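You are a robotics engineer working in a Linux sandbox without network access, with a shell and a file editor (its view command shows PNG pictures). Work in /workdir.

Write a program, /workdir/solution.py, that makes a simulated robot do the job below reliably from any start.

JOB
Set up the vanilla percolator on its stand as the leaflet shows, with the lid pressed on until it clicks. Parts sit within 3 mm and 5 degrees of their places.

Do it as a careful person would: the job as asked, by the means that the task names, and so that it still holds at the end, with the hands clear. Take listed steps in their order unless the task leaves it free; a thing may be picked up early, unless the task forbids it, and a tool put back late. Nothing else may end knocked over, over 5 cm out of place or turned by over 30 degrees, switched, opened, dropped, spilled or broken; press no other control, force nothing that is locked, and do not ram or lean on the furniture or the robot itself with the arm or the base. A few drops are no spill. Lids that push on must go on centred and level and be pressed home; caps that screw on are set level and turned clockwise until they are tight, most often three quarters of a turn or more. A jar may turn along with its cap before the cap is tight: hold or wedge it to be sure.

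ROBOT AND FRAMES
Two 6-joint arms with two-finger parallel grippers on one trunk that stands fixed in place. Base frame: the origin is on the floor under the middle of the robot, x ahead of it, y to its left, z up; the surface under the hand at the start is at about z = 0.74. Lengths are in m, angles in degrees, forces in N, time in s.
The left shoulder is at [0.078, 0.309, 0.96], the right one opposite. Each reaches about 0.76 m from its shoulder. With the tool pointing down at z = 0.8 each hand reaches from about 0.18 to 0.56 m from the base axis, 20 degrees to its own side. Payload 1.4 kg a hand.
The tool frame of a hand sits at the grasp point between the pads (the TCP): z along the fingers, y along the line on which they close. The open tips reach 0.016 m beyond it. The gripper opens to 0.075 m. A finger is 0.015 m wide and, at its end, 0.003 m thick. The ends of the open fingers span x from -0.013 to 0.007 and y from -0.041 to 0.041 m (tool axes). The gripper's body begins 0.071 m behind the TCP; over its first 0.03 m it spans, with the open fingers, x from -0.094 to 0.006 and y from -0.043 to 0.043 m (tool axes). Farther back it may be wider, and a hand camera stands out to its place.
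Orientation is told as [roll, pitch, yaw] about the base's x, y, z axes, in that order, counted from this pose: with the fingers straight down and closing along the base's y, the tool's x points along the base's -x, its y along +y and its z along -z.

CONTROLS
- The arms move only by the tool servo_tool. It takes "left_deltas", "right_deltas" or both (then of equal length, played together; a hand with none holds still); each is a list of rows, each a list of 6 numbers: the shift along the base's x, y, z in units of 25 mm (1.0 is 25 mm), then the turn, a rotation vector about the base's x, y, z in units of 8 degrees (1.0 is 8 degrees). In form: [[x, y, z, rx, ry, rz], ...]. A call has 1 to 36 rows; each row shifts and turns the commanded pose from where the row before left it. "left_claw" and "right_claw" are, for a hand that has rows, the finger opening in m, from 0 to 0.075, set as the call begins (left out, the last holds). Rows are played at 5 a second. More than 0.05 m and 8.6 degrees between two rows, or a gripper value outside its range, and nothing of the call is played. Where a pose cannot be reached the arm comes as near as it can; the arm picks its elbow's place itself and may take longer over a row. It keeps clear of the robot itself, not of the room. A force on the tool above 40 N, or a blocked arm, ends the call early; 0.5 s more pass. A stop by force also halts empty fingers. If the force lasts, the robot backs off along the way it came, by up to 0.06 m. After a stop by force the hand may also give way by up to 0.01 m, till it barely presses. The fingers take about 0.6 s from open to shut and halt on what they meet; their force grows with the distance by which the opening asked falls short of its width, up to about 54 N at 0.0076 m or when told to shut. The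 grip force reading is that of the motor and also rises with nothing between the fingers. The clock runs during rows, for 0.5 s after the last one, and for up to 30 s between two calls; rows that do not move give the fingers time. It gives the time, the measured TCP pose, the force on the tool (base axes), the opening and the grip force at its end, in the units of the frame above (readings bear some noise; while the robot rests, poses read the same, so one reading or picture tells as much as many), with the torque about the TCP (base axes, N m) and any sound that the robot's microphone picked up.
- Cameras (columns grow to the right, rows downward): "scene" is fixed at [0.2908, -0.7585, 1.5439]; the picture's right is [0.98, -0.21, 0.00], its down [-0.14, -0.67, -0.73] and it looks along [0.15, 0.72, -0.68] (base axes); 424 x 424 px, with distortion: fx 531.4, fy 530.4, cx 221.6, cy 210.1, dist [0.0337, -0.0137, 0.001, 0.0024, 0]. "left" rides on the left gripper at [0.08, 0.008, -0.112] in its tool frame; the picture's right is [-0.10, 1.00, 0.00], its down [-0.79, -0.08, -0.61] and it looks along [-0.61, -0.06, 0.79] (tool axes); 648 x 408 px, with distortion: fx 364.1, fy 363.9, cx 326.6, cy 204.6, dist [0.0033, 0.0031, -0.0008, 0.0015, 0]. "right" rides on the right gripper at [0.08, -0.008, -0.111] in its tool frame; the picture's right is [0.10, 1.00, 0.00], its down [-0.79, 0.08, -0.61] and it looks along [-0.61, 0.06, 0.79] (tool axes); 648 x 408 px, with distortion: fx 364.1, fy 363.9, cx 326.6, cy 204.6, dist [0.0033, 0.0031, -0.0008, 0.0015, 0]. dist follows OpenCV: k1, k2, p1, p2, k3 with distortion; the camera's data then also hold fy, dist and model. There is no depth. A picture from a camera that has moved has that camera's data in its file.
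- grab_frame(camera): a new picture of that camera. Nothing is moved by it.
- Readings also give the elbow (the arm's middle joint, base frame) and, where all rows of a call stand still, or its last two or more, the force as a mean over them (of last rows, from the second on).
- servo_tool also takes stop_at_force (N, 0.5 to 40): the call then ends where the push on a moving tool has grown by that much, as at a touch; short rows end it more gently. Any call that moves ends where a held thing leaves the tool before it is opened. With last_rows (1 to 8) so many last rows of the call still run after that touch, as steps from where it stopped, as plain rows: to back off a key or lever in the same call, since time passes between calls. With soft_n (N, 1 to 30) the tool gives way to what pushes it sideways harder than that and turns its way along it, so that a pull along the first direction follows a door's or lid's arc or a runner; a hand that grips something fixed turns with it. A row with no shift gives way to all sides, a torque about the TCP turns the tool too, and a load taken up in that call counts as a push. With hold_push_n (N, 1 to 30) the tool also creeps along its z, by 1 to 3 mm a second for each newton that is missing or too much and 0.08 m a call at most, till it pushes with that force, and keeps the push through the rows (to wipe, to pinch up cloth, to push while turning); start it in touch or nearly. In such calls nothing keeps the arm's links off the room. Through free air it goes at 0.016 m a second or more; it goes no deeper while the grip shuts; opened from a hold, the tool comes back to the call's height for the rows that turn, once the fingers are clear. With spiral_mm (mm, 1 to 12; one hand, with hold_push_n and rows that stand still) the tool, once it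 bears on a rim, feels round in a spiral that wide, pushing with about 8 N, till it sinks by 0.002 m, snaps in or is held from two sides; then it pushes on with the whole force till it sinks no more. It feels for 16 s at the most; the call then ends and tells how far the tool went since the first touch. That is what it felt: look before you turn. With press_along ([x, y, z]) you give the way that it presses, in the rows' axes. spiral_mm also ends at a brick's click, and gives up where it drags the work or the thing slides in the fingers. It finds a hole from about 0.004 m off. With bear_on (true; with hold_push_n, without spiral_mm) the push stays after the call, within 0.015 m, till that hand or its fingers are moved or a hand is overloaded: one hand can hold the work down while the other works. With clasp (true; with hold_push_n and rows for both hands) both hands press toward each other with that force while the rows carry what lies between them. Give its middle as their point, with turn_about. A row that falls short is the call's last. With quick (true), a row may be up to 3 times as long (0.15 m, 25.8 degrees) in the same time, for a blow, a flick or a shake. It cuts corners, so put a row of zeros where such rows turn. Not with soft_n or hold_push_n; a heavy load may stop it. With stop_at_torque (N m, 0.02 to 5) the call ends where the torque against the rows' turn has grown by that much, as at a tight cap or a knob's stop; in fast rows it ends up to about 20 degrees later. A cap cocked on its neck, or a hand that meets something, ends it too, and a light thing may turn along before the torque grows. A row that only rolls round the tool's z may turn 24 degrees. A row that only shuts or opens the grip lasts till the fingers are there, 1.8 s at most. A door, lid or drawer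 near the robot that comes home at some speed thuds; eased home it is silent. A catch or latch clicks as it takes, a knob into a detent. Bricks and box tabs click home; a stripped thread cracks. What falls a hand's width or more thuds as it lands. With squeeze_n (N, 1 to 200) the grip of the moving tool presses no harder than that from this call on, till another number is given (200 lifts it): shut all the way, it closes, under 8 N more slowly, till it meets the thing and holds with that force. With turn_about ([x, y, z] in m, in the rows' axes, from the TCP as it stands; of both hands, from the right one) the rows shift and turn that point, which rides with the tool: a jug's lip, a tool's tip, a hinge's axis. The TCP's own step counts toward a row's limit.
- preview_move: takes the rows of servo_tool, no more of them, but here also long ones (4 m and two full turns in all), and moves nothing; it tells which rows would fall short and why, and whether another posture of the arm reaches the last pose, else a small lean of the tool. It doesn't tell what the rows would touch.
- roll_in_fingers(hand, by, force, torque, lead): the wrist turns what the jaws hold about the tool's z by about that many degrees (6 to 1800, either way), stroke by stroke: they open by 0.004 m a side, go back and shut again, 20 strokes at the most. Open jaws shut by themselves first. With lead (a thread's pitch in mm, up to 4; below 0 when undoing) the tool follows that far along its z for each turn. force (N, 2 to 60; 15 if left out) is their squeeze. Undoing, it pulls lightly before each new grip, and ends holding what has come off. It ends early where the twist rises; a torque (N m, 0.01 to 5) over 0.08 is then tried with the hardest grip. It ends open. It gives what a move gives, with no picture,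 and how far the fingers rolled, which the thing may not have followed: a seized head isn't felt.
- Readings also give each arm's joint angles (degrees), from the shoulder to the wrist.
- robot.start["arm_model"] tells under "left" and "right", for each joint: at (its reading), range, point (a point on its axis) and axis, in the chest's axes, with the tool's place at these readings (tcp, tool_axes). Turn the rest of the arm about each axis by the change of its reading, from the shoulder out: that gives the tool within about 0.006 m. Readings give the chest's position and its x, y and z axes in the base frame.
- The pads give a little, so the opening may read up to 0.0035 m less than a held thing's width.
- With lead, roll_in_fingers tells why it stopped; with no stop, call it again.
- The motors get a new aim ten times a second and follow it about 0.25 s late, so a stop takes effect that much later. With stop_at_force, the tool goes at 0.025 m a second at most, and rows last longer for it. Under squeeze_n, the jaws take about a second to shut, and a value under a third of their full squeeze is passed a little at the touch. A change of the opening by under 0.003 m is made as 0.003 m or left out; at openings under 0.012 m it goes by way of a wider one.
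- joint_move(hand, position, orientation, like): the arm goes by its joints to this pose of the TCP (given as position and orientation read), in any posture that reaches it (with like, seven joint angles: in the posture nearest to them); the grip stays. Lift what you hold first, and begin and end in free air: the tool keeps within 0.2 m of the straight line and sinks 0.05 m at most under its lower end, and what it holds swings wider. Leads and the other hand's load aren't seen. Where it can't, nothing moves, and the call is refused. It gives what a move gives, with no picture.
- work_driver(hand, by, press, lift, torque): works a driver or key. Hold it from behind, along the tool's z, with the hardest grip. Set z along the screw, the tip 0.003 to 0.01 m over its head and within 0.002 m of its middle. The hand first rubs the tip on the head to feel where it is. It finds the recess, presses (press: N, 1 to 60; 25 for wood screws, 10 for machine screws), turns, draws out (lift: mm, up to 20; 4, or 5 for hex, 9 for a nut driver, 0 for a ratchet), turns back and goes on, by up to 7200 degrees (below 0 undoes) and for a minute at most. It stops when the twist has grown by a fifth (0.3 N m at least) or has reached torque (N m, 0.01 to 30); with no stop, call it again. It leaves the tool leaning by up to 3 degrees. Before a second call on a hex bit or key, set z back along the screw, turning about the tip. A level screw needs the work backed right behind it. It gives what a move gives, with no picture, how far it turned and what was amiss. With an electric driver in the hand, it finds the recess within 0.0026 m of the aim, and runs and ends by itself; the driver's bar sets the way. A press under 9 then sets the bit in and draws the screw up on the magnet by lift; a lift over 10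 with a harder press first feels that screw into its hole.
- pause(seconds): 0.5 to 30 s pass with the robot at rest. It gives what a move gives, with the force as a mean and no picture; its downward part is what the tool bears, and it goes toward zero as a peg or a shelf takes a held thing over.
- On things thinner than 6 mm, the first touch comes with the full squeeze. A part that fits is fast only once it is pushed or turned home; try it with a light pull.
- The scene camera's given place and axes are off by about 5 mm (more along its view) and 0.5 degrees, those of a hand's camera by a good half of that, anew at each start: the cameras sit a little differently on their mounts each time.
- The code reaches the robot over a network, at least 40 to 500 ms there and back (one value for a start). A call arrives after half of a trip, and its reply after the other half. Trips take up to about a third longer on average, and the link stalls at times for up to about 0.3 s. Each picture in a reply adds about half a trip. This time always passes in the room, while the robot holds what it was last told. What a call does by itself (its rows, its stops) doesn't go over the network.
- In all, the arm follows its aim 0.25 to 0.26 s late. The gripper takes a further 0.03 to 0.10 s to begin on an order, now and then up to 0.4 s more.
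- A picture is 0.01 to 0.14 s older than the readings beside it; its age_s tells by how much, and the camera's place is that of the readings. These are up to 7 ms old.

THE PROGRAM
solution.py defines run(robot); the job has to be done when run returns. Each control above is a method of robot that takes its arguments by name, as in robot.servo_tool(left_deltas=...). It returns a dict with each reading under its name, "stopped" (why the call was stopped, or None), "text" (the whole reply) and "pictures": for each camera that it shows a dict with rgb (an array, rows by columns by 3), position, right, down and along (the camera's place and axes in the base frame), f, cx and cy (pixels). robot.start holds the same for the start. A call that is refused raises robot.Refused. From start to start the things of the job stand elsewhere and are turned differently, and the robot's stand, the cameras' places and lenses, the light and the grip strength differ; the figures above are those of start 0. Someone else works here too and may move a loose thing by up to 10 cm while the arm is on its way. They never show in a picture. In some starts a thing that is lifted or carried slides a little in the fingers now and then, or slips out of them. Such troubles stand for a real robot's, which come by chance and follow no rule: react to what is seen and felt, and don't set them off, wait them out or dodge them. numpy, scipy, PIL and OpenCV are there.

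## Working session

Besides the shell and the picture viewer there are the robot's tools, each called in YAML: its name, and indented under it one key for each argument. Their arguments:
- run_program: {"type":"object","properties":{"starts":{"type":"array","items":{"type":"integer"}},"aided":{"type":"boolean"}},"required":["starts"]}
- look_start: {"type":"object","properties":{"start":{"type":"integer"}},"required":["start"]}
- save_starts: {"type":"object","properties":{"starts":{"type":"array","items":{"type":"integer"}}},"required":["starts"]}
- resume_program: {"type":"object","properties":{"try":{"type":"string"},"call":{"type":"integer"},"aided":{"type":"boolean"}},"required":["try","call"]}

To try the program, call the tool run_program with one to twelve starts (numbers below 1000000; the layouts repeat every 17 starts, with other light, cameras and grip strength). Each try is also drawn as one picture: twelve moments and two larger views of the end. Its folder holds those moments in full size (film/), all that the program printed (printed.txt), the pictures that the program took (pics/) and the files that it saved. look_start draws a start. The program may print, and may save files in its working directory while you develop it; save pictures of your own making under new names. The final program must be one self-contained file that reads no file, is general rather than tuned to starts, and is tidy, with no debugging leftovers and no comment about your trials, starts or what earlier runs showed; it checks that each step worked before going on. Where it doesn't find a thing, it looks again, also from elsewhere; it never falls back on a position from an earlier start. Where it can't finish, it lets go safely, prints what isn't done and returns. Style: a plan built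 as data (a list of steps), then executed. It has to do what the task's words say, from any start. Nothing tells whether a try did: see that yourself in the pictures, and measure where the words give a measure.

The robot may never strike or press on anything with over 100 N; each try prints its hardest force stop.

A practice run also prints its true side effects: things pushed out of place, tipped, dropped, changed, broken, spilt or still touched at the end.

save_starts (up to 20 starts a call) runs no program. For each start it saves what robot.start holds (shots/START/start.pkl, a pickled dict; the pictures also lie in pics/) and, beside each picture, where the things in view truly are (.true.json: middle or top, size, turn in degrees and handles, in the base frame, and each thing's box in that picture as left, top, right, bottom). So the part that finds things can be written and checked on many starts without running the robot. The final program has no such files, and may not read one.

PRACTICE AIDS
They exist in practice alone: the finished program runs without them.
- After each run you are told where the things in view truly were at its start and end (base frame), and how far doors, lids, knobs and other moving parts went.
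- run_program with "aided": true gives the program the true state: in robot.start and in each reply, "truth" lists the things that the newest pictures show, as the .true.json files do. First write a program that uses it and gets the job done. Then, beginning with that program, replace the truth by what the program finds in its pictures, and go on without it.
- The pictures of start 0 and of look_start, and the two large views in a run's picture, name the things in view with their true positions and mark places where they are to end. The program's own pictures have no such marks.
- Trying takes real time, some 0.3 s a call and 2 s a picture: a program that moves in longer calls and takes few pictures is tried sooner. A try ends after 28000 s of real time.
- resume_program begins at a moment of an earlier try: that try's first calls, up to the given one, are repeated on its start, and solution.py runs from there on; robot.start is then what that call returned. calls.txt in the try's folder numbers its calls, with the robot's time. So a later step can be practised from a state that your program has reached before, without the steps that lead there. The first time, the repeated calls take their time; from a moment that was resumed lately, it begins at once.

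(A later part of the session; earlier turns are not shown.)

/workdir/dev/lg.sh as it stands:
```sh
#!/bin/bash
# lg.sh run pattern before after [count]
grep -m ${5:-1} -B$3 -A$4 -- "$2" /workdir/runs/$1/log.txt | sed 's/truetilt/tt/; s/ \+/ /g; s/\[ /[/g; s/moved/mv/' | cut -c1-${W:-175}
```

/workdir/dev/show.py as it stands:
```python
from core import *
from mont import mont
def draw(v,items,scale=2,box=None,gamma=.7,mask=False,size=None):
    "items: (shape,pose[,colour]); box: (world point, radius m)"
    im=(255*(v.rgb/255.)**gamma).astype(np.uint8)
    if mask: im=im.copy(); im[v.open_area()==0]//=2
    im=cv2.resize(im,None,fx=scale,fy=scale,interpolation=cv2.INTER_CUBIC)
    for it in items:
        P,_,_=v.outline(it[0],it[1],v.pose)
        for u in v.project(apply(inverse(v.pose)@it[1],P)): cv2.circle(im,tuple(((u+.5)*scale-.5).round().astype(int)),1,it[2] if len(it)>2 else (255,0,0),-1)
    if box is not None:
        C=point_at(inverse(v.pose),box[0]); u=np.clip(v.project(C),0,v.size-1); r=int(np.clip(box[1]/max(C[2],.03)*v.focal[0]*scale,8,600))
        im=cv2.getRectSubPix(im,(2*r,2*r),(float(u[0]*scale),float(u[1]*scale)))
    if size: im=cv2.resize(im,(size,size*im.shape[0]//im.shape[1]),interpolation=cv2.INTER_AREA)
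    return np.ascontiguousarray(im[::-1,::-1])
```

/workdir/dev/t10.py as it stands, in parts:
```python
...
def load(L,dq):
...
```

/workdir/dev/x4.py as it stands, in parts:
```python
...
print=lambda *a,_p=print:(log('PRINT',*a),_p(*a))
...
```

run_program:
  starts: [69,70,71,72,73,77,78,81,82]
  aided: true

```text
start 69: the program ran to its end; ended at 591 s after 336 calls; force stops 0; side effects: none; picture: runs/020_start69/film.png
truly, at the start (base frame, m): receiving beaker middle [0.434, 0.072, 0.776], turned -51.0 degrees; bridge plate middle [0.59, 0.11, 0.76], turned -90.0 degrees; percolator body middle [0.414, 0.275, 0.767], turned -14.0 degrees; stemmed sieve middle [0.534, -0.263, 0.789], turned 32.0 degrees; vanilla basket middle [0.493, -0.375, 0.78], turned 95.0 degrees; spreader disc middle [0.607, -0.066, 0.754], turned -31.0 degrees; percolator lid middle [0.647, -0.414, 0.774], turned 72.0 degrees; cheesecloth middle [0.58, 0.409, 0.768], its own corners [[0.564, 0.39, 0.749], [0.523, 0.301, 0.744], [0.556, 0.473, 0.77], [0.62, 0.557, 0.741]], 21% lying open; percolator stand middle [0.51, -0.09, 0.799], turned -90.0 degrees; percolator board middle [0.53, -0.09, 0.76], turned -90.0 degrees; tape dispenser middle [0.3, -0.65, 0.936], turned 90.0 degrees; stapler middle [0.51, -0.66, 0.916], turned 80.0 degrees
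truly, at the end (base frame, m): receiving beaker middle [0.51, -0.09, 0.792], turned -92.0 degrees; bridge plate middle [0.51, -0.09, 0.839], turned -90.0 degrees; percolator body middle [0.511, -0.09, 0.859], turned 173.0 degrees; percolator lid middle [0.511, -0.09, 0.922], turned 114.0 degrees; tape dispenser middle [0.3, -0.65, 0.936], turned 90.0 degrees; cheesecloth middle [0.58, 0.409, 0.768], its own corners [[0.564, 0.39, 0.749], [0.523, 0.301, 0.744], [0.556, 0.473, 0.77], [0.62, 0.557, 0.741]], 21% lying open; percolator stand middle [0.51, -0.09, 0.799], turned -90.0 degrees; stapler middle [0.51, -0.66, 0.916], turned 80.0 degrees; stapler arm middle [0.51, -0.659, 0.941], turned to -0.0 degrees (shut 0.0, open 9.0); percolator board middle [0.53, -0.09, 0.76], turned -90.0 degrees
truly, parts that move: stapler arm turns from 0 (shut) to 9 (open) degrees: -0 at the start, -0 to -0 on the way, -0 at the end
Trying to hang the body in the plate: the body needs a new grip.
DONE [] 729 46

start 70: the program ran to its end; ended at 838 s after 482 calls; force stops 0; side effects: none; picture: runs/020_start70/film.png
truly, at the start (base frame, m): receiving beaker middle [0.399, 0.129, 0.776], turned 25.0 degrees; bridge plate middle [0.59, 0.21, 0.76], turned -90.0 degrees; percolator body middle [0.382, 0.243, 0.785], turned 157.0 degrees; stemmed sieve middle [0.401, -0.092, 0.789], turned -166.0 degrees; vanilla basket middle [0.341, -0.283, 0.761], turned 89.0 degrees; spreader disc middle [0.661, 0.121, 0.754], turned -172.0 degrees; percolator lid middle [0.472, -0.262, 0.776], turned -63.0 degrees; tape dispenser middle [0.3, -0.55, 0.936], turned 90.0 degrees; percolator stand middle [0.51, 0.01, 0.799], turned -90.0 degrees; percolator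 board middle [0.53, 0.01, 0.76], turned -90.0 degrees; packing slip middle [0.37, -0.82, 0.9], turned 90.0 degrees
truly, at the end (base frame, m): receiving beaker middle [0.509, 0.009, 0.792], turned 39.0 degrees; bridge plate middle [0.51, 0.009, 0.839], turned -90.0 degrees; percolator body middle [0.509, 0.009, 0.859], turned 143.0 degrees; percolator lid middle [0.509, 0.009, 0.922], turned -38.0 degrees; tape dispenser middle [0.302, -0.549, 0.936], turned 88.0 degrees; stapler middle [0.51, -0.56, 0.916], turned 80.0 degrees; stapler arm middle [0.51, -0.559, 0.941], turned to -0.0 degrees (shut 0.0, open 9.0); cheesecloth middle [0.58, 0.509, 0.768], its own corners [[0.564, 0.49, 0.749], [0.523, 0.401, 0.744], [0.556, 0.573, 0.77], [0.62, 0.657, 0.741]], 21% lying open; percolator stand middle [0.51, 0.01, 0.799], turned -90.0 degrees; percolator board middle [0.53, 0.01, 0.76], turned -90.0 degrees
truly, parts that move: stapler arm turns from 0 (shut) to 9 (open) degrees: -0 at the start, -0 to -0 on the way, -0 at the end
Trying to slide the basket over the stem: the left hand has no free way.
Trying to slide the basket over the stem: the left hand has no free way.
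Trying to slide the basket over the stem: the basket does not go in.
Trying to slide the basket over the stem: the basket needs a new grip.
DONE [] 1222 78

start 71: the program ran to its end; ended at 554 s after 327 calls; force stops 0; side effects: none; picture: runs/020_start71/film.png
truly, at the start (base frame, m): receiving beaker middle [0.375, 0.049, 0.773], turned -174.0 degrees; bridge plate middle [0.59, 0.06, 0.76], turned -90.0 degrees; percolator body middle [0.501, 0.261, 0.767], turned -162.0 degrees; stemmed sieve middle [0.413, -0.282, 0.789], turned 104.0 degrees; vanilla basket middle [0.542, -0.385, 0.78], turned -118.0 degrees; spreader disc middle [0.592, -0.262, 0.76], turned -108.0 degrees; percolator lid middle [0.647, -0.424, 0.776], turned 34.0 degrees; tape dispenser middle [0.3, -0.7, 0.936], turned 90.0 degrees; cheesecloth middle [0.581, 0.359, 0.767], its own corners [[0.564, 0.341, 0.749], [0.528, 0.252, 0.741], [0.557, 0.423, 0.77], [0.62, 0.507, 0.741]], 21% lying open; stapler middle [0.51, -0.71, 0.916], turned 80.0 degrees; stapler arm middle [0.51, -0.709, 0.941], turned to -0.0 degrees (shut 0.0, open 9.0)
truly, at the end (base frame, m): receiving beaker middle [0.511, -0.139, 0.792], turned 131.0 degrees; bridge plate middle [0.51, -0.14, 0.839], turned -90.0 degrees; percolator body middle [0.509, -0.141, 0.859], turned -10.0 degrees; percolator lid middle [0.509, -0.141, 0.922], turned 72.0 degrees; cheesecloth middle [0.581, 0.359, 0.767], its own corners [[0.565, 0.341, 0.748], [0.528, 0.252, 0.741], [0.557, 0.424, 0.769], [0.62, 0.507, 0.741]], 21% lying open; percolator stand middle [0.51, -0.14, 0.799], turned -90.0 degrees; percolator board middle [0.53, -0.14, 0.76], turned -90.0 degrees; tape dispenser middle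 [0.3, -0.7, 0.936], turned 90.0 degrees; stapler middle [0.51, -0.71, 0.916], turned 80.0 degrees; stapler arm middle [0.51, -0.709, 0.941], turned to -0.0 degrees (shut 0.0, open 9.0)
truly, parts that move: stapler arm turns from 0 (shut) to 9 (open) degrees: -0 at the start, -0 to -0 on the way, -0 at the end
Trying to hang the body in the plate: the body needs a new grip.
DONE [] 713 42

start 72: the program ran to its end; ended at 548 s after 312 calls; force stops 0; side effects: none; picture: runs/020_start72/film.png
truly, at the start (base frame, m): receiving beaker middle [0.397, 0.077, 0.776], turned 32.0 degrees; bridge plate middle [0.59, 0.11, 0.76], turned -90.0 degrees; percolator body middle [0.349, 0.161, 0.767], turned -96.0 degrees; stemmed sieve middle [0.415, -0.184, 0.789], turned 66.0 degrees; vanilla basket middle [0.414, -0.462, 0.762], turned 8.0 degrees; spreader disc middle [0.646, -0.07, 0.754], turned -147.0 degrees; percolator lid middle [0.602, -0.343, 0.776], turned 39.0 degrees; percolator stand middle [0.51, -0.09, 0.799], turned -90.0 degrees; percolator board middle [0.53, -0.09, 0.76], turned -90.0 degrees; cheesecloth middle [0.58, 0.409, 0.768], its own corners [[0.564, 0.39, 0.749], [0.523, 0.301, 0.744], [0.556, 0.473, 0.77], [0.62, 0.557, 0.741]], 21% lying open; tape dispenser middle [0.3, -0.65, 0.936], turned 90.0 degrees
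truly, at the end (base frame, m): receiving beaker middle [0.51, -0.091, 0.792], turned -2.0 degrees; bridge plate middle [0.51, -0.09, 0.839], turned -90.0 degrees; percolator body middle [0.51, -0.089, 0.859], turned 151.0 degrees; percolator lid middle [0.51, -0.089, 0.922], turned 60.0 degrees; tape dispenser middle [0.3, -0.65, 0.936], turned 90.0 degrees; cheesecloth middle [0.58, 0.409, 0.768], its own corners [[0.564, 0.39, 0.749], [0.523, 0.301, 0.744], [0.556, 0.473, 0.77], [0.62, 0.557, 0.741]], 21% lying open; percolator stand middle [0.51, -0.09, 0.799], turned -90.0 degrees; stapler middle [0.51, -0.66, 0.916], turned 80.0 degrees; stapler arm middle [0.51, -0.659, 0.941], turned to -0.0 degrees (shut 0.0, open 9.0); percolator board middle [0.53, -0.09, 0.76], turned -90.0 degrees
truly, parts that move: stapler arm turns from 0 (shut) to 9 (open) degrees: -0 at the start, -0 to -0 on the way, -0 at the end
DONE [] 666 57

start 73: the program ran to its end; ended at 127 s after 51 calls; force stops 1, the hardest at 41 N; side effects: perc spreader is still touched; picture: runs/020_start73/film.png
truly, at the start (base frame, m): receiving beaker middle [0.478, 0.172, 0.776], turned 41.0 degrees; bridge plate middle [0.64, 0.21, 0.76], turned -90.0 degrees; percolator body middle [0.473, 0.284, 0.793], turned -157.0 degrees; stemmed sieve middle [0.457, -0.133, 0.789], turned -42.0 degrees; vanilla basket middle [0.462, -0.263, 0.78], turned 95.0 degrees; spreader disc middle [0.7, 0.021, 0.754], turned 150.0 degrees; percolator lid middle [0.569, -0.295, 0.776], turned -33.0 degrees; tape dispenser middle [0.35, -0.55, 0.936], turned 90.0 degrees; stapler arm middle [0.56, -0.559, 0.941], turned to -0.0 degrees (shut 0.0, open 9.0); stapler middle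 [0.56, -0.56, 0.916], turned 80.0 degrees; packing slip middle [0.42, -0.82, 0.9], turned 90.0 degrees; cheesecloth middle [0.63, 0.509, 0.768], its own corners [[0.614, 0.49, 0.749], [0.573, 0.401, 0.744], [0.606, 0.573, 0.77], [0.67, 0.657, 0.741]], 21% lying open
truly, at the end (base frame, m): receiving beaker middle [0.478, 0.172, 0.776], turned 41.0 degrees; bridge plate middle [0.64, 0.21, 0.76], turned -90.0 degrees; percolator body middle [0.473, 0.284, 0.793], turned -157.0 degrees; stemmed sieve middle [0.457, -0.133, 0.789], turned -42.0 degrees; vanilla basket middle [0.462, -0.263, 0.78], turned 95.0 degrees; spreader disc middle [0.3, 0.325, 0.945], turned -165.0 degrees; percolator lid middle [0.569, -0.295, 0.776], turned -33.0 degrees; tape dispenser middle [0.35, -0.55, 0.936], turned 90.0 degrees; stapler middle [0.56, -0.56, 0.916], turned 80.0 degrees; stapler arm middle [0.56, -0.559, 0.941], turned to -0.0 degrees (shut 0.0, open 9.0); cheesecloth middle [0.63, 0.509, 0.768], its own corners [[0.614, 0.49, 0.749], [0.573, 0.401, 0.744], [0.606, 0.573, 0.77], [0.67, 0.657, 0.741]], 21% lying open
truly, parts that move: stapler arm turns from 0 (shut) to 9 (open) degrees: -0 at the start, -0 to -0 on the way, -0 at the end
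Trying to bring hidden parts forward: the left hand was stopped.
Trying to bring hidden parts forward: there is no place to set the disc down.
Trying to bring hidden parts forward: there is no place to set the disc down.
Trying to bring hidden parts forward: there is no place to set the disc down.
Trying to bring hidden parts forward: there is no place to set the disc down.
Trying to bring hidden parts forward: there is no place to set the disc down.
Trying to bring hidden parts forward: there is no place to set the disc down.
While withdrawing: there is no place to set the disc down.
LEFT ['bring hidden parts forward'] 179 27

start 77: the program ran to its end; ended at 596 s after 327 calls; force stops 0; side effects: none; picture: runs/020_start77/film.png
truly, at the start (base frame, m): receiving beaker middle [0.482, 0.062, 0.776], turned -166.0 degrees; bridge plate middle [0.59, 0.11, 0.76], turned -90.0 degrees; percolator body middle [0.358, 0.218, 0.785], turned -131.0 degrees; stemmed sieve middle [0.374, -0.087, 0.786], turned -3.0 degrees; vanilla basket middle [0.48, -0.296, 0.78], turned -19.0 degrees; spreader disc middle [0.612, -0.205, 0.754], turned -15.0 degrees; percolator lid middle [0.608, -0.364, 0.776], turned 73.0 degrees; tape dispenser middle [0.3, -0.65, 0.936], turned 90.0 degrees; stapler middle [0.51, -0.66, 0.916], turned 80.0 degrees; stapler arm middle [0.51, -0.659, 0.941], turned to -0.0 degrees (shut 0.0, open 9.0); cheesecloth middle [0.58, 0.409, 0.768], its own corners [[0.564, 0.39, 0.749], [0.523, 0.301, 0.744], [0.556, 0.473, 0.77], [0.62, 0.557, 0.741]], 21% lying open
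truly, at the end (base frame, m): receiving beaker middle [0.51, -0.089, 0.792], turned -137.0 degrees; bridge plate middle [0.511, -0.09, 0.839], turned -90.0 degrees; percolator body middle [0.51, -0.09, 0.859], turned -76.0 degrees; percolator lid middle [0.51, -0.09, 0.922], turned 107.0 degrees; cheesecloth middle [0.58, 0.409, 0.768], its own corners [[0.564, 0.39, 0.749], [0.523, 0.301, 0.744], [0.556, 0.473, 0.77], [0.62, 0.557, 0.741]], 21% lying open; percolator stand middle [0.51, -0.09, 0.799], turned -90.0 degrees; stapler middle [0.51, -0.66, 0.916], turned 80.0 degrees; stapler arm middle [0.51, -0.659, 0.941], turned to -0.0 degrees (shut 0.0, open 9.0); percolator board middle [0.53, -0.09, 0.76], turned -90.0 degrees
truly, parts that move: stapler arm turns from 0 (shut) to 9 (open) degrees: -0 at the start, -0 to -0 on the way, -0 at the end
Giving up: the lid is out of its seat.
LEFT ['check the percolator'] 698 46

start 78: the program ran to its end; ended at 563 s after 301 calls; force stops 0; side effects: none; picture: runs/020_start78/film.png
truly, at the start (base frame, m): receiving beaker middle [0.489, 0.046, 0.776], turned -90.0 degrees; bridge plate middle [0.59, 0.06, 0.76], turned -90.0 degrees; percolator body middle [0.426, 0.258, 0.767], turned 167.0 degrees; stemmed sieve middle [0.423, -0.306, 0.789], turned -140.0 degrees; vanilla basket middle [0.413, -0.397, 0.78], turned 80.0 degrees; spreader disc middle [0.621, -0.273, 0.754], turned 71.0 degrees; percolator lid middle [0.618, -0.419, 0.776], turned 123.0 degrees; tape dispenser middle [0.3, -0.7, 0.936], turned 90.0 degrees; stapler middle [0.51, -0.71, 0.916], turned 80.0 degrees; cheesecloth middle [0.58, 0.359, 0.768], its own corners [[0.564, 0.34, 0.749], [0.523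, 0.251, 0.744], [0.556, 0.423, 0.77], [0.62, 0.507, 0.741]], 21% lying open; stapler arm middle [0.51, -0.709, 0.941], turned to -0.0 degrees (shut 0.0, open 9.0)
truly, at the end (base frame, m): receiving beaker middle [0.509, -0.139, 0.792], turned -133.0 degrees; bridge plate middle [0.51, -0.14, 0.839], turned -90.0 degrees; percolator body middle [0.511, -0.141, 0.859], turned -28.0 degrees; percolator lid middle [0.511, -0.141, 0.922], turned 161.0 degrees; cheesecloth middle [0.58, 0.359, 0.768], its own corners [[0.564, 0.34, 0.749], [0.523, 0.251, 0.744], [0.556, 0.423, 0.77], [0.62, 0.507, 0.741]], 21% lying open; percolator stand middle [0.51, -0.14, 0.799], turned -90.0 degrees; percolator board middle [0.53, -0.14, 0.76], turned -90.0 degrees; tape dispenser middle [0.3, -0.7, 0.936], turned 90.0 degrees; stapler middle [0.51, -0.71, 0.916], turned 80.0 degrees; stapler arm middle [0.51, -0.709, 0.941], turned to -0.0 degrees (shut 0.0, open 9.0)
truly, parts that move: stapler arm turns from 0 (shut) to 9 (open) degrees: -0 at the start, -0 to -0 on the way, -0 at the end
DONE [] 694 42

start 81: the program ran to its end; ended at 709 s after 337 calls; force stops 0; side effects: none; picture: runs/020_start81/film.png
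truly, at the start (base frame, m): receiving beaker middle [0.456, 0.294, 0.773], turned -32.0 degrees; bridge plate middle [0.59, 0.16, 0.76], turned -90.0 degrees; percolator body middle [0.445, 0.136, 0.793], turned -57.0 degrees; stemmed sieve middle [0.407, 0.044, 0.789], turned 153.0 degrees; vanilla basket middle [0.434, -0.404, 0.761], turned -4.0 degrees; spreader disc middle [0.507, -0.162, 0.754], turned -116.0 degrees; percolator lid middle [0.601, -0.326, 0.776], turned -159.0 degrees; percolator stand middle [0.51, -0.04, 0.799], turned -90.0 degrees; cheesecloth middle [0.58, 0.459, 0.768], its own corners [[0.564, 0.44, 0.749], [0.523, 0.351, 0.744], [0.556, 0.523, 0.77], [0.62, 0.607, 0.741]], 21% lying open; percolator board middle [0.53, -0.04, 0.76], turned -90.0 degrees; tape dispenser middle [0.3, -0.6, 0.936], turned 90.0 degrees
truly, at the end (base frame, m): receiving beaker middle [0.511, -0.039, 0.792], turned -114.0 degrees; bridge plate middle [0.51, -0.04, 0.839], turned -90.0 degrees; percolator body middle [0.511, -0.041, 0.859], turned -78.0 degrees; percolator lid middle [0.511, -0.041, 0.922], turned -131.0 degrees; tape dispenser middle [0.3, -0.6, 0.936], turned 90.0 degrees; stapler middle [0.51, -0.61, 0.916], turned 80.0 degrees; stapler arm middle [0.51, -0.609, 0.941], turned to -0.0 degrees (shut 0.0, open 9.0); cheesecloth middle [0.58, 0.459, 0.768], its own corners [[0.564, 0.44, 0.749], [0.523, 0.351, 0.744], [0.556, 0.523, 0.77], [0.62, 0.607, 0.741]], 21% lying open; percolator stand middle [0.51, -0.04, 0.799], turned -90.0 degrees; percolator board middle [0.53, -0.04, 0.76], turned -90.0 degrees
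truly, parts that move: stapler arm turns from 0 (shut) to 9 (open) degrees: -0 at the start, -0 to -0 on the way, -0 at the end
Trying to lower the sieve into the body: the sieve slipped out of the fingers.
DONE [] 777 52

start 82: the program ran to its end; ended at 767 s after 328 calls; force stops 0; side effects: none; picture: runs/020_start82/film.png
truly, at the start (base frame, m): receiving beaker middle [0.508, 0.057, 0.776], turned -109.0 degrees; bridge plate middle [0.64, 0.06, 0.76], turned -90.0 degrees; percolator body middle [0.523, 0.164, 0.793], turned 24.0 degrees; stemmed sieve middle [0.467, -0.102, 0.789], turned 0.0 degrees; vanilla basket middle [0.53, -0.506, 0.761], turned 162.0 degrees; spreader disc middle [0.704, -0.177, 0.754], turned -124.0 degrees; percolator lid middle [0.533, -0.373, 0.776], turned 92.0 degrees; percolator stand middle [0.56, -0.14, 0.799], turned -90.0 degrees; percolator board middle [0.58, -0.14, 0.76], turned -90.0 degrees; cheesecloth middle [0.63, 0.359, 0.768], its own corners [[0.614, 0.34, 0.749], [0.573, 0.251, 0.744], [0.606, 0.423, 0.77], [0.67, 0.507, 0.741]], 21% lying open
truly, at the end (base frame, m): receiving beaker middle [0.561, -0.14, 0.792], turned -108.0 degrees; bridge plate middle [0.56, -0.14, 0.839], turned 90.0 degrees; percolator body middle [0.561, -0.14, 0.859], turned 3.0 degrees; percolator lid middle [0.561, -0.14, 0.922], turned 124.0 degrees; percolator stand middle [0.56, -0.14, 0.799], turned -90.0 degrees; tape dispenser middle [0.35, -0.7, 0.936], turned 90.0 degrees; cheesecloth middle [0.63, 0.359, 0.768], its own corners [[0.614, 0.34, 0.749], [0.573, 0.251, 0.744], [0.606, 0.423, 0.77], [0.67, 0.507, 0.741]], 21% lying open; percolator board middle [0.58, -0.14, 0.76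], turned -90.0 degrees
truly, parts that move: stapler arm turns from 0 (shut) to 9 (open) degrees: -0 at the start, -0 to -0 on the way, -0 at the end
DONE [] 861 51
```

```bash
cd /workdir; W=200 dev/lg.sh 020_start73 "bring hidden" 0 60; python3 - <<'E'
import pickle
f=open('/workdir/runs/020_start73/rec.pkl','rb'); n=0
try:
    while True:
        name,k,r=pickle.load(f)
        if r.get('stopped'): print(n,name,r['text'][:1500])
        n+=1
except EOFError: pass
E
```

```text
===== bring hidden parts forward
RELAY disc left cost 2.4 to [-180.0 0.0 -8.0] tilt 0.0
-- take
#27 t74 l travel n7 [-5.3 105.5 149.0] lag [-2.8 -0.7 -4.4] F [-1.0, 0.8, -1.1] w75.0 
 #28 sight_rest disc q0.84 m[93]/[101] [140.7 11.1 -0.2] tilt 0.5 mv [0.1 0.3 -0.1] 0.2deg ERR [0.6 0.1 -0.2] tt 0
#29 t78 l travel n11 [130.1 22.9 65.2] lag [0.5 2.4 2.6] F [-3.0, 0.6, 0.8] w40.0 
 #30 sight_rest disc q0.83 m[90]/[99] [140.7 11.1 -0.4] tilt 0.7 mv [0.0 -0.0 -0.1] 0.1deg ERR [0.6 0.1 -0.3] tt 0
#31 t81 l take n7 [134.5 18.5 33.7] lag [1.3 1.0 2.5] F [-2.8, 1.8, 0.8] w40.0 
#32 t82 l settle n3 [133.2 18.0 29.4] lag [1.1 1.2 0.5] F [11.3, -3.4, -2.8] w40.0 
 #33 sight_rest disc q0.72 m[51]/[60] [140.5 10.1 -0.2] tilt 0.6 mv [-0.3 -0.9 0.2] 0.3deg ERR [0.4 -0.9 -0.2] tt 0
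#34 t84 l take n3 [134.9 16.5 18.7] lag [1.7 1.1 3.0] F [3.8, -1.3, -1.8] w40.0 
#35 t87 l grip n4 [134.5 16.4 16.2] lag [1.3 1.0 0.5] F [2.9, -0.7, 0.5] w22.5 
#36 t90 l take n10 disc [136.5 10.9 26.9] tilt 0.2 lag [-2.5 0.5 -8.7] F [-1.4, 0.6, -1.9] w22.5 
 #37 sight_load disc q0.66 m[47]/[61] [136.5 10.5 25.0] tilt 0.5 mv [0.1 -0.4 -1.7] 0.4deg ERR [-0.5 0.5 -0.0] tt 1
-- set_down
#38 t98 l travel n35 disc [-179.0 -1.1 16.7] tilt 0.3 lag [1.1 -1.2 2.8] F [0.5, -0.2, 0.9] w22.5 
#39 t100 l settle n3 disc [-179.8 -0.4 8.8] tilt 0.1 lag [1.0 -1.3 1.6] F [1.2, -1.0, 0.7] w22.5 
 #40 sight_load disc q0.56 m[57]/[91] [-183.3 3.7 9.1] tilt 8.7 mv [-4.2 5.1 -0.2] 9.0deg ERR [-5.5 5.1 -3.0] tt 1
#41 t103 l hover n10 disc [-180.3 0.4 1.9] tilt 0.3 lag [0.6 -0.5 3.7] F [-2.2, 0.7, 8.7] w22.5 
#42 t105 l sink n4 disc [-180.8 0.1 0.3] tilt 0.3 lag [0.2 -0.8 12.1] F [-4.3, 5.5, 26.7] w22.5 
#43 t106 l sink n3 disc [-180.2 0.6 0.4] tilt 0.3 lag [-0.3 -0.2 13.0] F [-5.4, 6.1, 27.0] w22.5 
#44 t108 l sink n3 disc [-180.2 0.6 0.4] tilt 0.3 lag [-0.2 0.2 13.8] F [-6.1, 6.2, 26.8] w22.5 
#45 t109 l sink n3 disc [-180.7 -0.0 -0.0] tilt 0.3 lag [-1.4 1.7 14.1] F [-6.8, 7.9, 31.2] w22.5 
#46 t111 l sink n3 disc [-179.9 1.1 -0.1] tilt 0.3 lag [-2.3 0.6 14.8] F [-6.3, 5.8, 29.9] w22.5 
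#47 t112 l sink n3 disc [-181.0 -0.2 -0.3] tilt 0.2 lag [-0.3 2.2 15.4] F [-6.7, 8.3, 33.5] w22.5 
TROUBLE the left hand was stopped
#48 t114 l sink n3 disc [-180.2 1.7 -3.3] tilt 2.1 lag [0.0 0.0 0.0] F [0.4, -0.8, 2.6] w22.5 STOP stopped in row 3 (left hand): the force on the tool passed its limit at 41 N (the readings are from a
#49 t116 l back_out n6 disc [-179.1 1.0 14.5] tilt 1.8 lag [1.1 -0.5 -2.4] F [1.2, -0.6, -2.5] w22.5 
PRINT Trying to bring hidden parts forward: the left hand was stopped.
===== bring hidden parts forward
-- set_down
TROUBLE there is no place to set the disc down
PRINT Trying to bring hidden parts forward: there is no place to set the disc down.
===== bring hidden parts forward
-- set_down
TROUBLE there is no place to set the disc down
PRINT Trying to bring hidden parts forward: there is no place to set the disc down.
===== bring hidden parts forward
-- set_down
TROUBLE there is no place to set the disc down
PRINT Trying to bring hidden parts forward: there is no place to set the disc down.
===== bring hidden parts forward
-- set_down
TROUBLE there is no place to set the disc down
PRINT Trying to bring hidden parts forward: there is no place to set the disc down.
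===== bring hidden parts forward
-- set_down
TROUBLE there is no place to set the disc down
PRINT Trying to bring hidden parts forward: there is no place to set the disc down.
===== bring hidden parts forward
-- set_down
TROUBLE there is no place to set the disc down
PRINT Trying to bring hidden parts forward: there is no place to set the disc down.
-- set_down
TROUBLE there is no place to set the disc down
PRINT While withdrawing: there is no place to set the disc down.
#51 t127 l travel n43 disc [-271.0 316.8 198.2] tilt 51.5 lag [-0.4 -0.8 -3.1] F [0.6, 0.1, -0.7] w22.5 
PRINT LEFT ['bring hidden parts forward'] 179 27
48 servo_tool time: 113.8
left_position: [0.3666, 0.0038, 0.7808]
left_orientation: [-10.6, -63.2, -31.5]
left_wrist_force: [0.4, -0.8, 2.6]
left_moment: [0.18, 0.2, 0.11]
left_grip_width: 0.0225
left_gripper_force: 26.3
left_joint angles: [43.5, 36.3, 0.0, 145.1, -65.1, 90.2, 5.4]
left_elbow: [0.188, 0.1788, 1.173]
right_position: [0.3075, -0.3323, 0.9577]
right_orientation: [0.1, -10.4, 2.0]
right_wrist_force: [0.4, 0.2, -1.0]
right_moment: [-0.01, 0.02, -0.05]
right_grip_width: 0.075
right_gripper_force: 0.0
right_joint angles: [-7.0, -4.8, 0.0, 113.3, 61.2, 88.3, -8.9]
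right_elbow: [0.058, -0.3, 1.2231]
left joints allow a turn about the tool's z of: [80.0, -110.0]
chest position: [0.0001, -0.0001, 0.9601]
chest axes: [[1.0, 0.0, 0.0], [0.0, 1.0, 0.0], [0.0, 0.0, 1.0]]
stops so far: 1, the hardest at 41 N
stopped in row 3 (left hand): the force on the tool passed its limit at 41 N (the readings are from after the stop); the commanded pose is now the measured one
```

View /workdir/runs/020_start73/film.png

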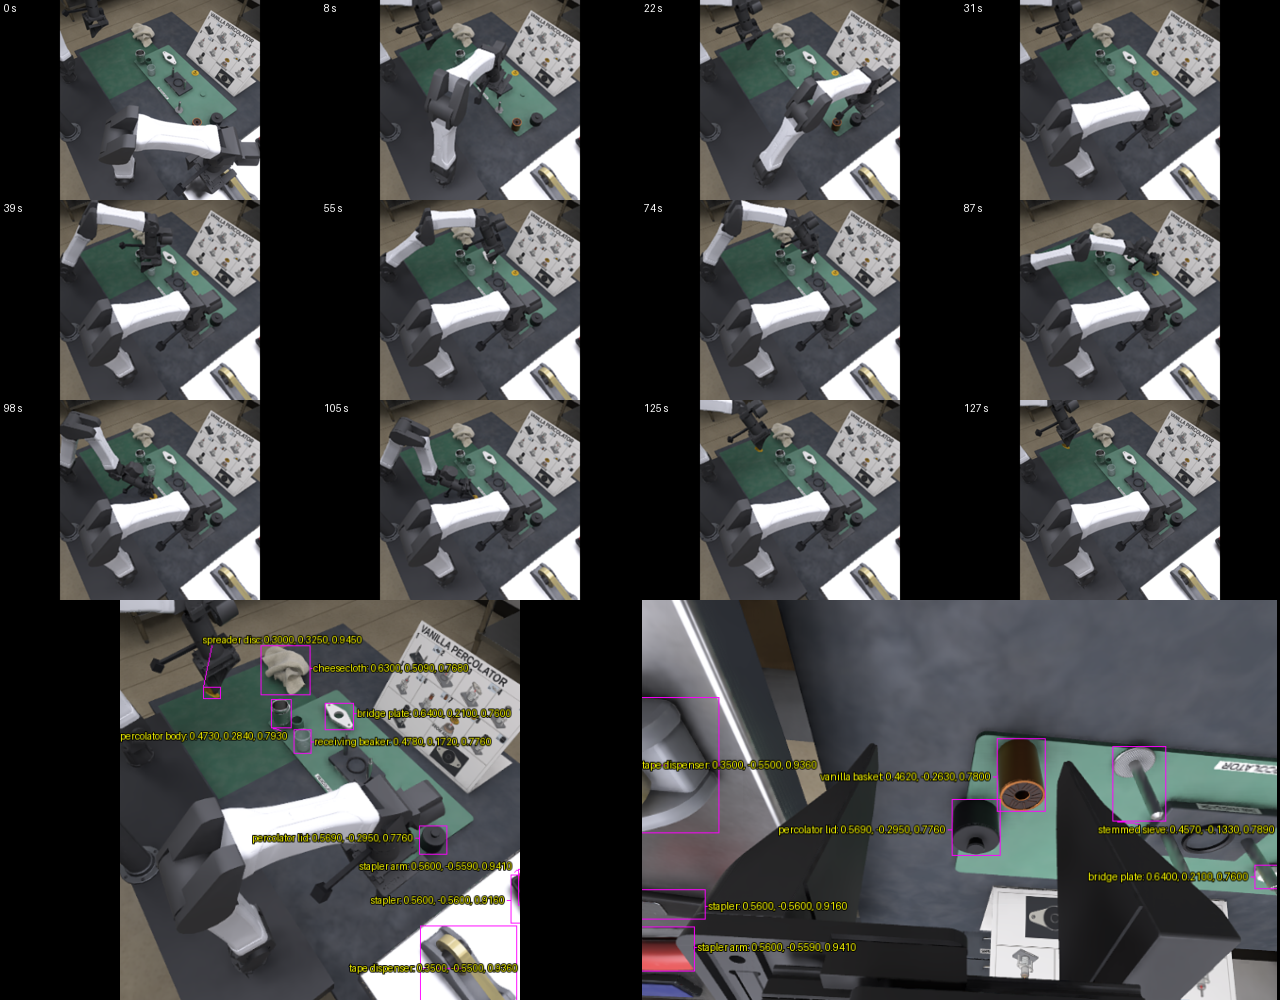

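```bash
cd /workdir/dev; export OMP_NUM_THREADS=1 OPENBLAS_NUM_THREADS=1; cat fitv.py; python3 fitv.py 020_start73 37 40; cat ../src/f_calib.py
```

```text
"""fitv.py RUN n1 n2 ... : draws the logged fits whose call number is given -> /tmp/fit.png"""
import sys,pickle; sys.path.insert(0,'/workdir/dev')
from show import *
def fits(run):
    f=open(f'/workdir/runs/{run}/fits.pkl','rb')
    while True:
        try: yield pickle.load(f)
        except EOFError: return
def shape_of(k): return SHAPES[k] if k in SHAPES else FIXTURES if k=='FIXTURES' else hand_shape(k)
def view_of(d):
    v=View.__new__(View); v.__dict__.update(d); v.rgb=cv2.imdecode(d['rgb'],1); v.hand=(hand_shape(d['hand'][0]),d['hand'][1]); v.blockers=[(shape_of(k),p) for k,p in d['blockers']]; return v
if __name__=='__main__':
    ims=[]; want=[a.split(':') for a in sys.argv[2:]]
    for n,who,name,pose,cams,views in fits(sys.argv[1]):
        if any(int(w[0])==n and (len(w)==1 or w[1]==name) for w in want):
            for d,cam in zip(views,cams):
                v=view_of(d); print(n,who,name,v.side,'doubt mm/deg',(np.sqrt(np.diag(v.doubt))/np.r_[[MM]*3,[DEG]*3]).round(2),'cam',(origin(v.pose)*1e3).round(),'moved',(twist_between(v.pose,cam)/np.r_[[MM]*3,[DEG]*3]).round(1))
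                v.pose=cam
                ims.append(draw(v,[(RIG,WORLD,(0,255,0)),(SHAPES[name],pose)],scale=1))
    rows=[np.hstack(ims[i:i+2]+[np.zeros_like(ims[0])]*(len(ims[i:i+2])==1)) for i in range(0,len(ims),2)]
    cv2.imwrite('/tmp/fit.png',np.vstack(rows)[...,::-1])
37 sight_load disc left doubt mm/deg [0.48 0.27 0.54 0.07 0.08 0.06] cam [ 29. 113.  47.] moved [ 0.1  0.  -0.1  0.   0.  -0. ]
40 sight_load disc left doubt mm/deg [0.49 0.34 0.45 0.06 0.1  0.06] cam [-288.   98.   30.] moved [-0. -0.  0. -0.  0.  0.]
# ---------------------------------------------------------------- from readings to the world

SIDES = ("left", "right")
LINK_WEIGHTS = np.array([11.8, 9.8, 3.9, 9.8])
STAND_GUESS = np.array([0.52, -0.07, 0.748])


class Calibration:
    """Learns from pictures of the stand where the cameras truly are when the arms give their readings.

    The unknowns are the stand's place (x, y, yaw) and, for each arm, the offset of its foot, the zero
    errors of its joints, the give of its hinges under their own weight and the seat of its camera.
    """

    PER_ARM = 22
    ARM_MEAN = np.r_[np.array([1.8, 0, -2.1]) * MM, 0, -0.9 * DEG, np.zeros(7),
                     np.array([0, 0, 0.22, 0.5]) * DEG, np.zeros(6)]
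    FOOT_PER_PITCH = np.array([4.1, 0, -0.5]) * MM / DEG  # the wrist's error turns the hand about its fingertips
    ARM_SPREAD = np.r_[np.array([2.5, 4.5, 2]) * MM,
                       np.array([0.3, 0.4, 0.3, 0.5, 0.6, 0.8, 2.3, 2.3, 2.3, 0.05, 0.08, 0.2, 0.4]) * DEG,
                       np.full(3, 3 * MM), np.full(3, 0.3 * DEG)]

    def __init__(self, chains, mounts):
        self.chains, self.mounts = chains, mounts
        self.mean = np.r_[np.zeros(3), self.ARM_MEAN, self.ARM_MEAN]
        self.weight = np.diag(np.r_[0.04, 0.08, 1.5 * DEG, self.ARM_SPREAD, self.ARM_SPREAD] ** -2.0)
        self.values, self.doubt = self.mean.copy(), np.linalg.inv(self.weight)
        self.records = {side: [] for side in SIDES}
        self.tools = {side: inverse(mount) for side, mount in mounts.items()}

    def columns(self, side):
        return 3 + SIDES.index(side) * self.PER_ARM + np.arange(self.PER_ARM)

    def world_from_base(self, values=None):
        values = self.values if values is None else values
        return inverse(shifted(spin(values[..., 2]), STAND_GUESS + values[..., :3] * [1, 1, 0]))

    def camera(self, side, reading, values=None):
        """The camera's pose in the world for a reading of the tool's pose."""
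        chain = self.chains[side]
        values = self.values if values is None else values
        own = values[..., self.columns(side)]
        links = chain.links(chain.solve(reading)[0])
        points, axes = point_at(links, chain.points), rotate(links, chain.axes)
        masses = np.concatenate([(points[..., 1:4, :] + points[..., 2:5, :]) / 2,
                                 0.6 * points[..., 5:, :] + 0.4 * origin(reading)[..., None, :]], -2)
        errors = own[..., 6:12] + np.zeros(points.shape[:-1])
        for joint in range(1, 5):
            levers = masses[..., joint - 1:, :] - points[..., joint, None, :]
            moment = np.cross(LINK_WEIGHTS[joint - 1:] @ levers, -UP)
            errors[..., joint] += own[..., 11 + joint] * dot(moment, axes[..., joint, :])
        moves = hinge(points, axes * errors[..., None])
        foot = own[..., :3] + own[..., 9:10] * self.FOOT_PER_PITCH
        warp = self.world_from_base(values) @ shifted(hinge(chain.points[0], own[..., 3:6]), foot)
        for joint in range(6):
            warp = warp @ moves[..., joint, :, :]
        return nudged(warp @ reading @ self.mounts[side], own[..., 16:])

    def tool(self, side, reading):
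        return self.camera(side, reading) @ self.tools[side]

    def reading_for(self, side, tool, rounds=3):
        """The reading at which the tool truly has this pose."""
        reading = inverse(self.world_from_base()) @ tool
        for _ in range(rounds):
            reading = reading @ inverse(self.tool(side, reading)) @ tool
        return reading

    def slopes(self, side, reading):
        trials = self.camera(side, reading, self.values + 1e-5 * np.eye(len(self.values)))
        return twist_between(self.camera(side, reading), trials).T / 1e-5

    def play(self, side, slopes):
        """Covariance of the camera's pose from the play in the joints."""
        joints = slopes[:, self.columns(side)[6:12]] * [0.08, 0.04, 0.04, 0.08, 0.08, 0.08] * DEG
        return joints @ joints.T + spread(0.3, 0.04)

    def expect(self, side, reading):
        """The camera's pose and its covariance."""
        slopes = self.slopes(side, reading)
        return self.camera(side, reading), slopes @ self.doubt @ slopes.T + self.play(side, slopes)

    def learn(self, side, reading, camera, knowledge):
        slopes = self.slopes(side, reading)
        knowledge = np.linalg.solve(np.eye(6) + knowledge @ self.play(side, slopes), knowledge)
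        self.records[side].append([reading, camera, knowledge, slopes])
        young = len(self.records[side]) < 8
        for attempt in range(3 if young else 1):
            known, pull = self.weight.copy(), self.weight @ (self.mean - self.values)
            for name, records in self.records.items():
                if young and attempt == 1 and name == side:
                    for record in records:
                        record[3] = self.slopes(name, record[0])
                if records:
                    readings, cameras, knowledges, rows = (np.array(items) for items in zip(*records))
                    misses = twist_between(self.camera(name, readings), cameras)
                    misfit = np.einsum("ni,nij,nj->n", misses, knowledges, misses)
                    trust = 1 / (1 + misfit / 20)
                    if name == side and attempt == 0:
                        trust[-1] = 1
                    weighted = (trust[:, None, None] * knowledges @ rows).reshape(-1, len(pull))
                    known += rows.reshape(-1, len(pull)).T @ weighted
                    pull += weighted.T @ misses.ravel()
            self.doubt = np.linalg.inv(known)
            self.values = self.values + self.doubt @ pull


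def blur_of(view, doubt, points):
    """How many pixels points in the camera's axes may be off, given the camera's covariance."""
    shifts = -np.concatenate([np.broadcast_to(np.eye(3), (len(points), 3, 3)), -skew(points)], 2)
    ray = unit(points)
    shifts = shifts - ray[:, :, None] * (ray[:, None] @ shifts)
    return np.median(np.sqrt(np.einsum("nij,jk,nik->n", shifts, doubt, shifts)) / points[:, 2]) * view.focal[0]


def sight_rig(view):
    """The camera's pose as the board and the stand show it, or None."""
    world, sure = np.eye(4), np.zeros((6, 6))
    points, directions, _ = view.outline(RIG, world, view.pose)
    if len(points) < 25:
        return None
    blur = blur_of(view, view.doubt, apply(inverse(view.pose), points))
    if blur < 2.5:
        fits = [align(RIG, world, sure, [view], [2.5, 2.5, 1.5, 1, 1])]
    else:
        if blur > 15:
            points, directions = RIG.edges(origin(view.pose))
        thin = 1 + len(points) // 250
        points, directions = points[::thin], directions[::thin]
        gain = 2 if blur > 15 else 1

        def judge(twists, reach):
            return gain * view.evidence(inverse(nudged(view.pose, twists)), points, directions, reach)

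        reaches = [reach for reach in (20, 20, 12, 12, 6, 6, 3, 3) if reach < 2.5 * blur]
        twists = likely_twists(view.doubt, judge, reaches, 4000 if blur > 15 else 1000, 4)
        fits = [align(RIG, world, sure, [view], [4, 4, 2.5, 2.5, 1.5, 1, 1], (world, [nudged(view.pose, twist)]))
                for twist in twists]
    fit = max(fits, key=lambda fit: fit.matched[0] - 0.3 * fit.shown[0] - 0.3 * fit.surprise)
    needed = (0.55, 120) if blur > 8 else (0.45, 15)
    return fit if fit.quality > needed[0] and fit.matched[0] > needed[1] and fit.surprise < 60 else None


def sight_fingers(views, openings, nominal):
    """The tool's pose in the axes of its camera, from the outline of the fingers."""
    shapes, doubt = [finger_lines(opening) for opening in openings], spread(3.2, 0.3)
    edges = [shape.solids[0].lines for shape in shapes]

    def judge(twists, reach):
        return np.mean([view.evidence(nudged(nominal, twists), *lines, reach) for view, lines in zip(views, edges)], 0)

    fits = [align(shapes, nominal, doubt, views, [3, 2, 1.5, 1, 1], (nudged(nominal, twist), [np.eye(4)] * len(views)))
            for twist in likely_twists(doubt, judge, (20, 12, 6, 6, 3, 3), 600, 3)]
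    return max(fits, key=lambda fit: fit.quality)
```

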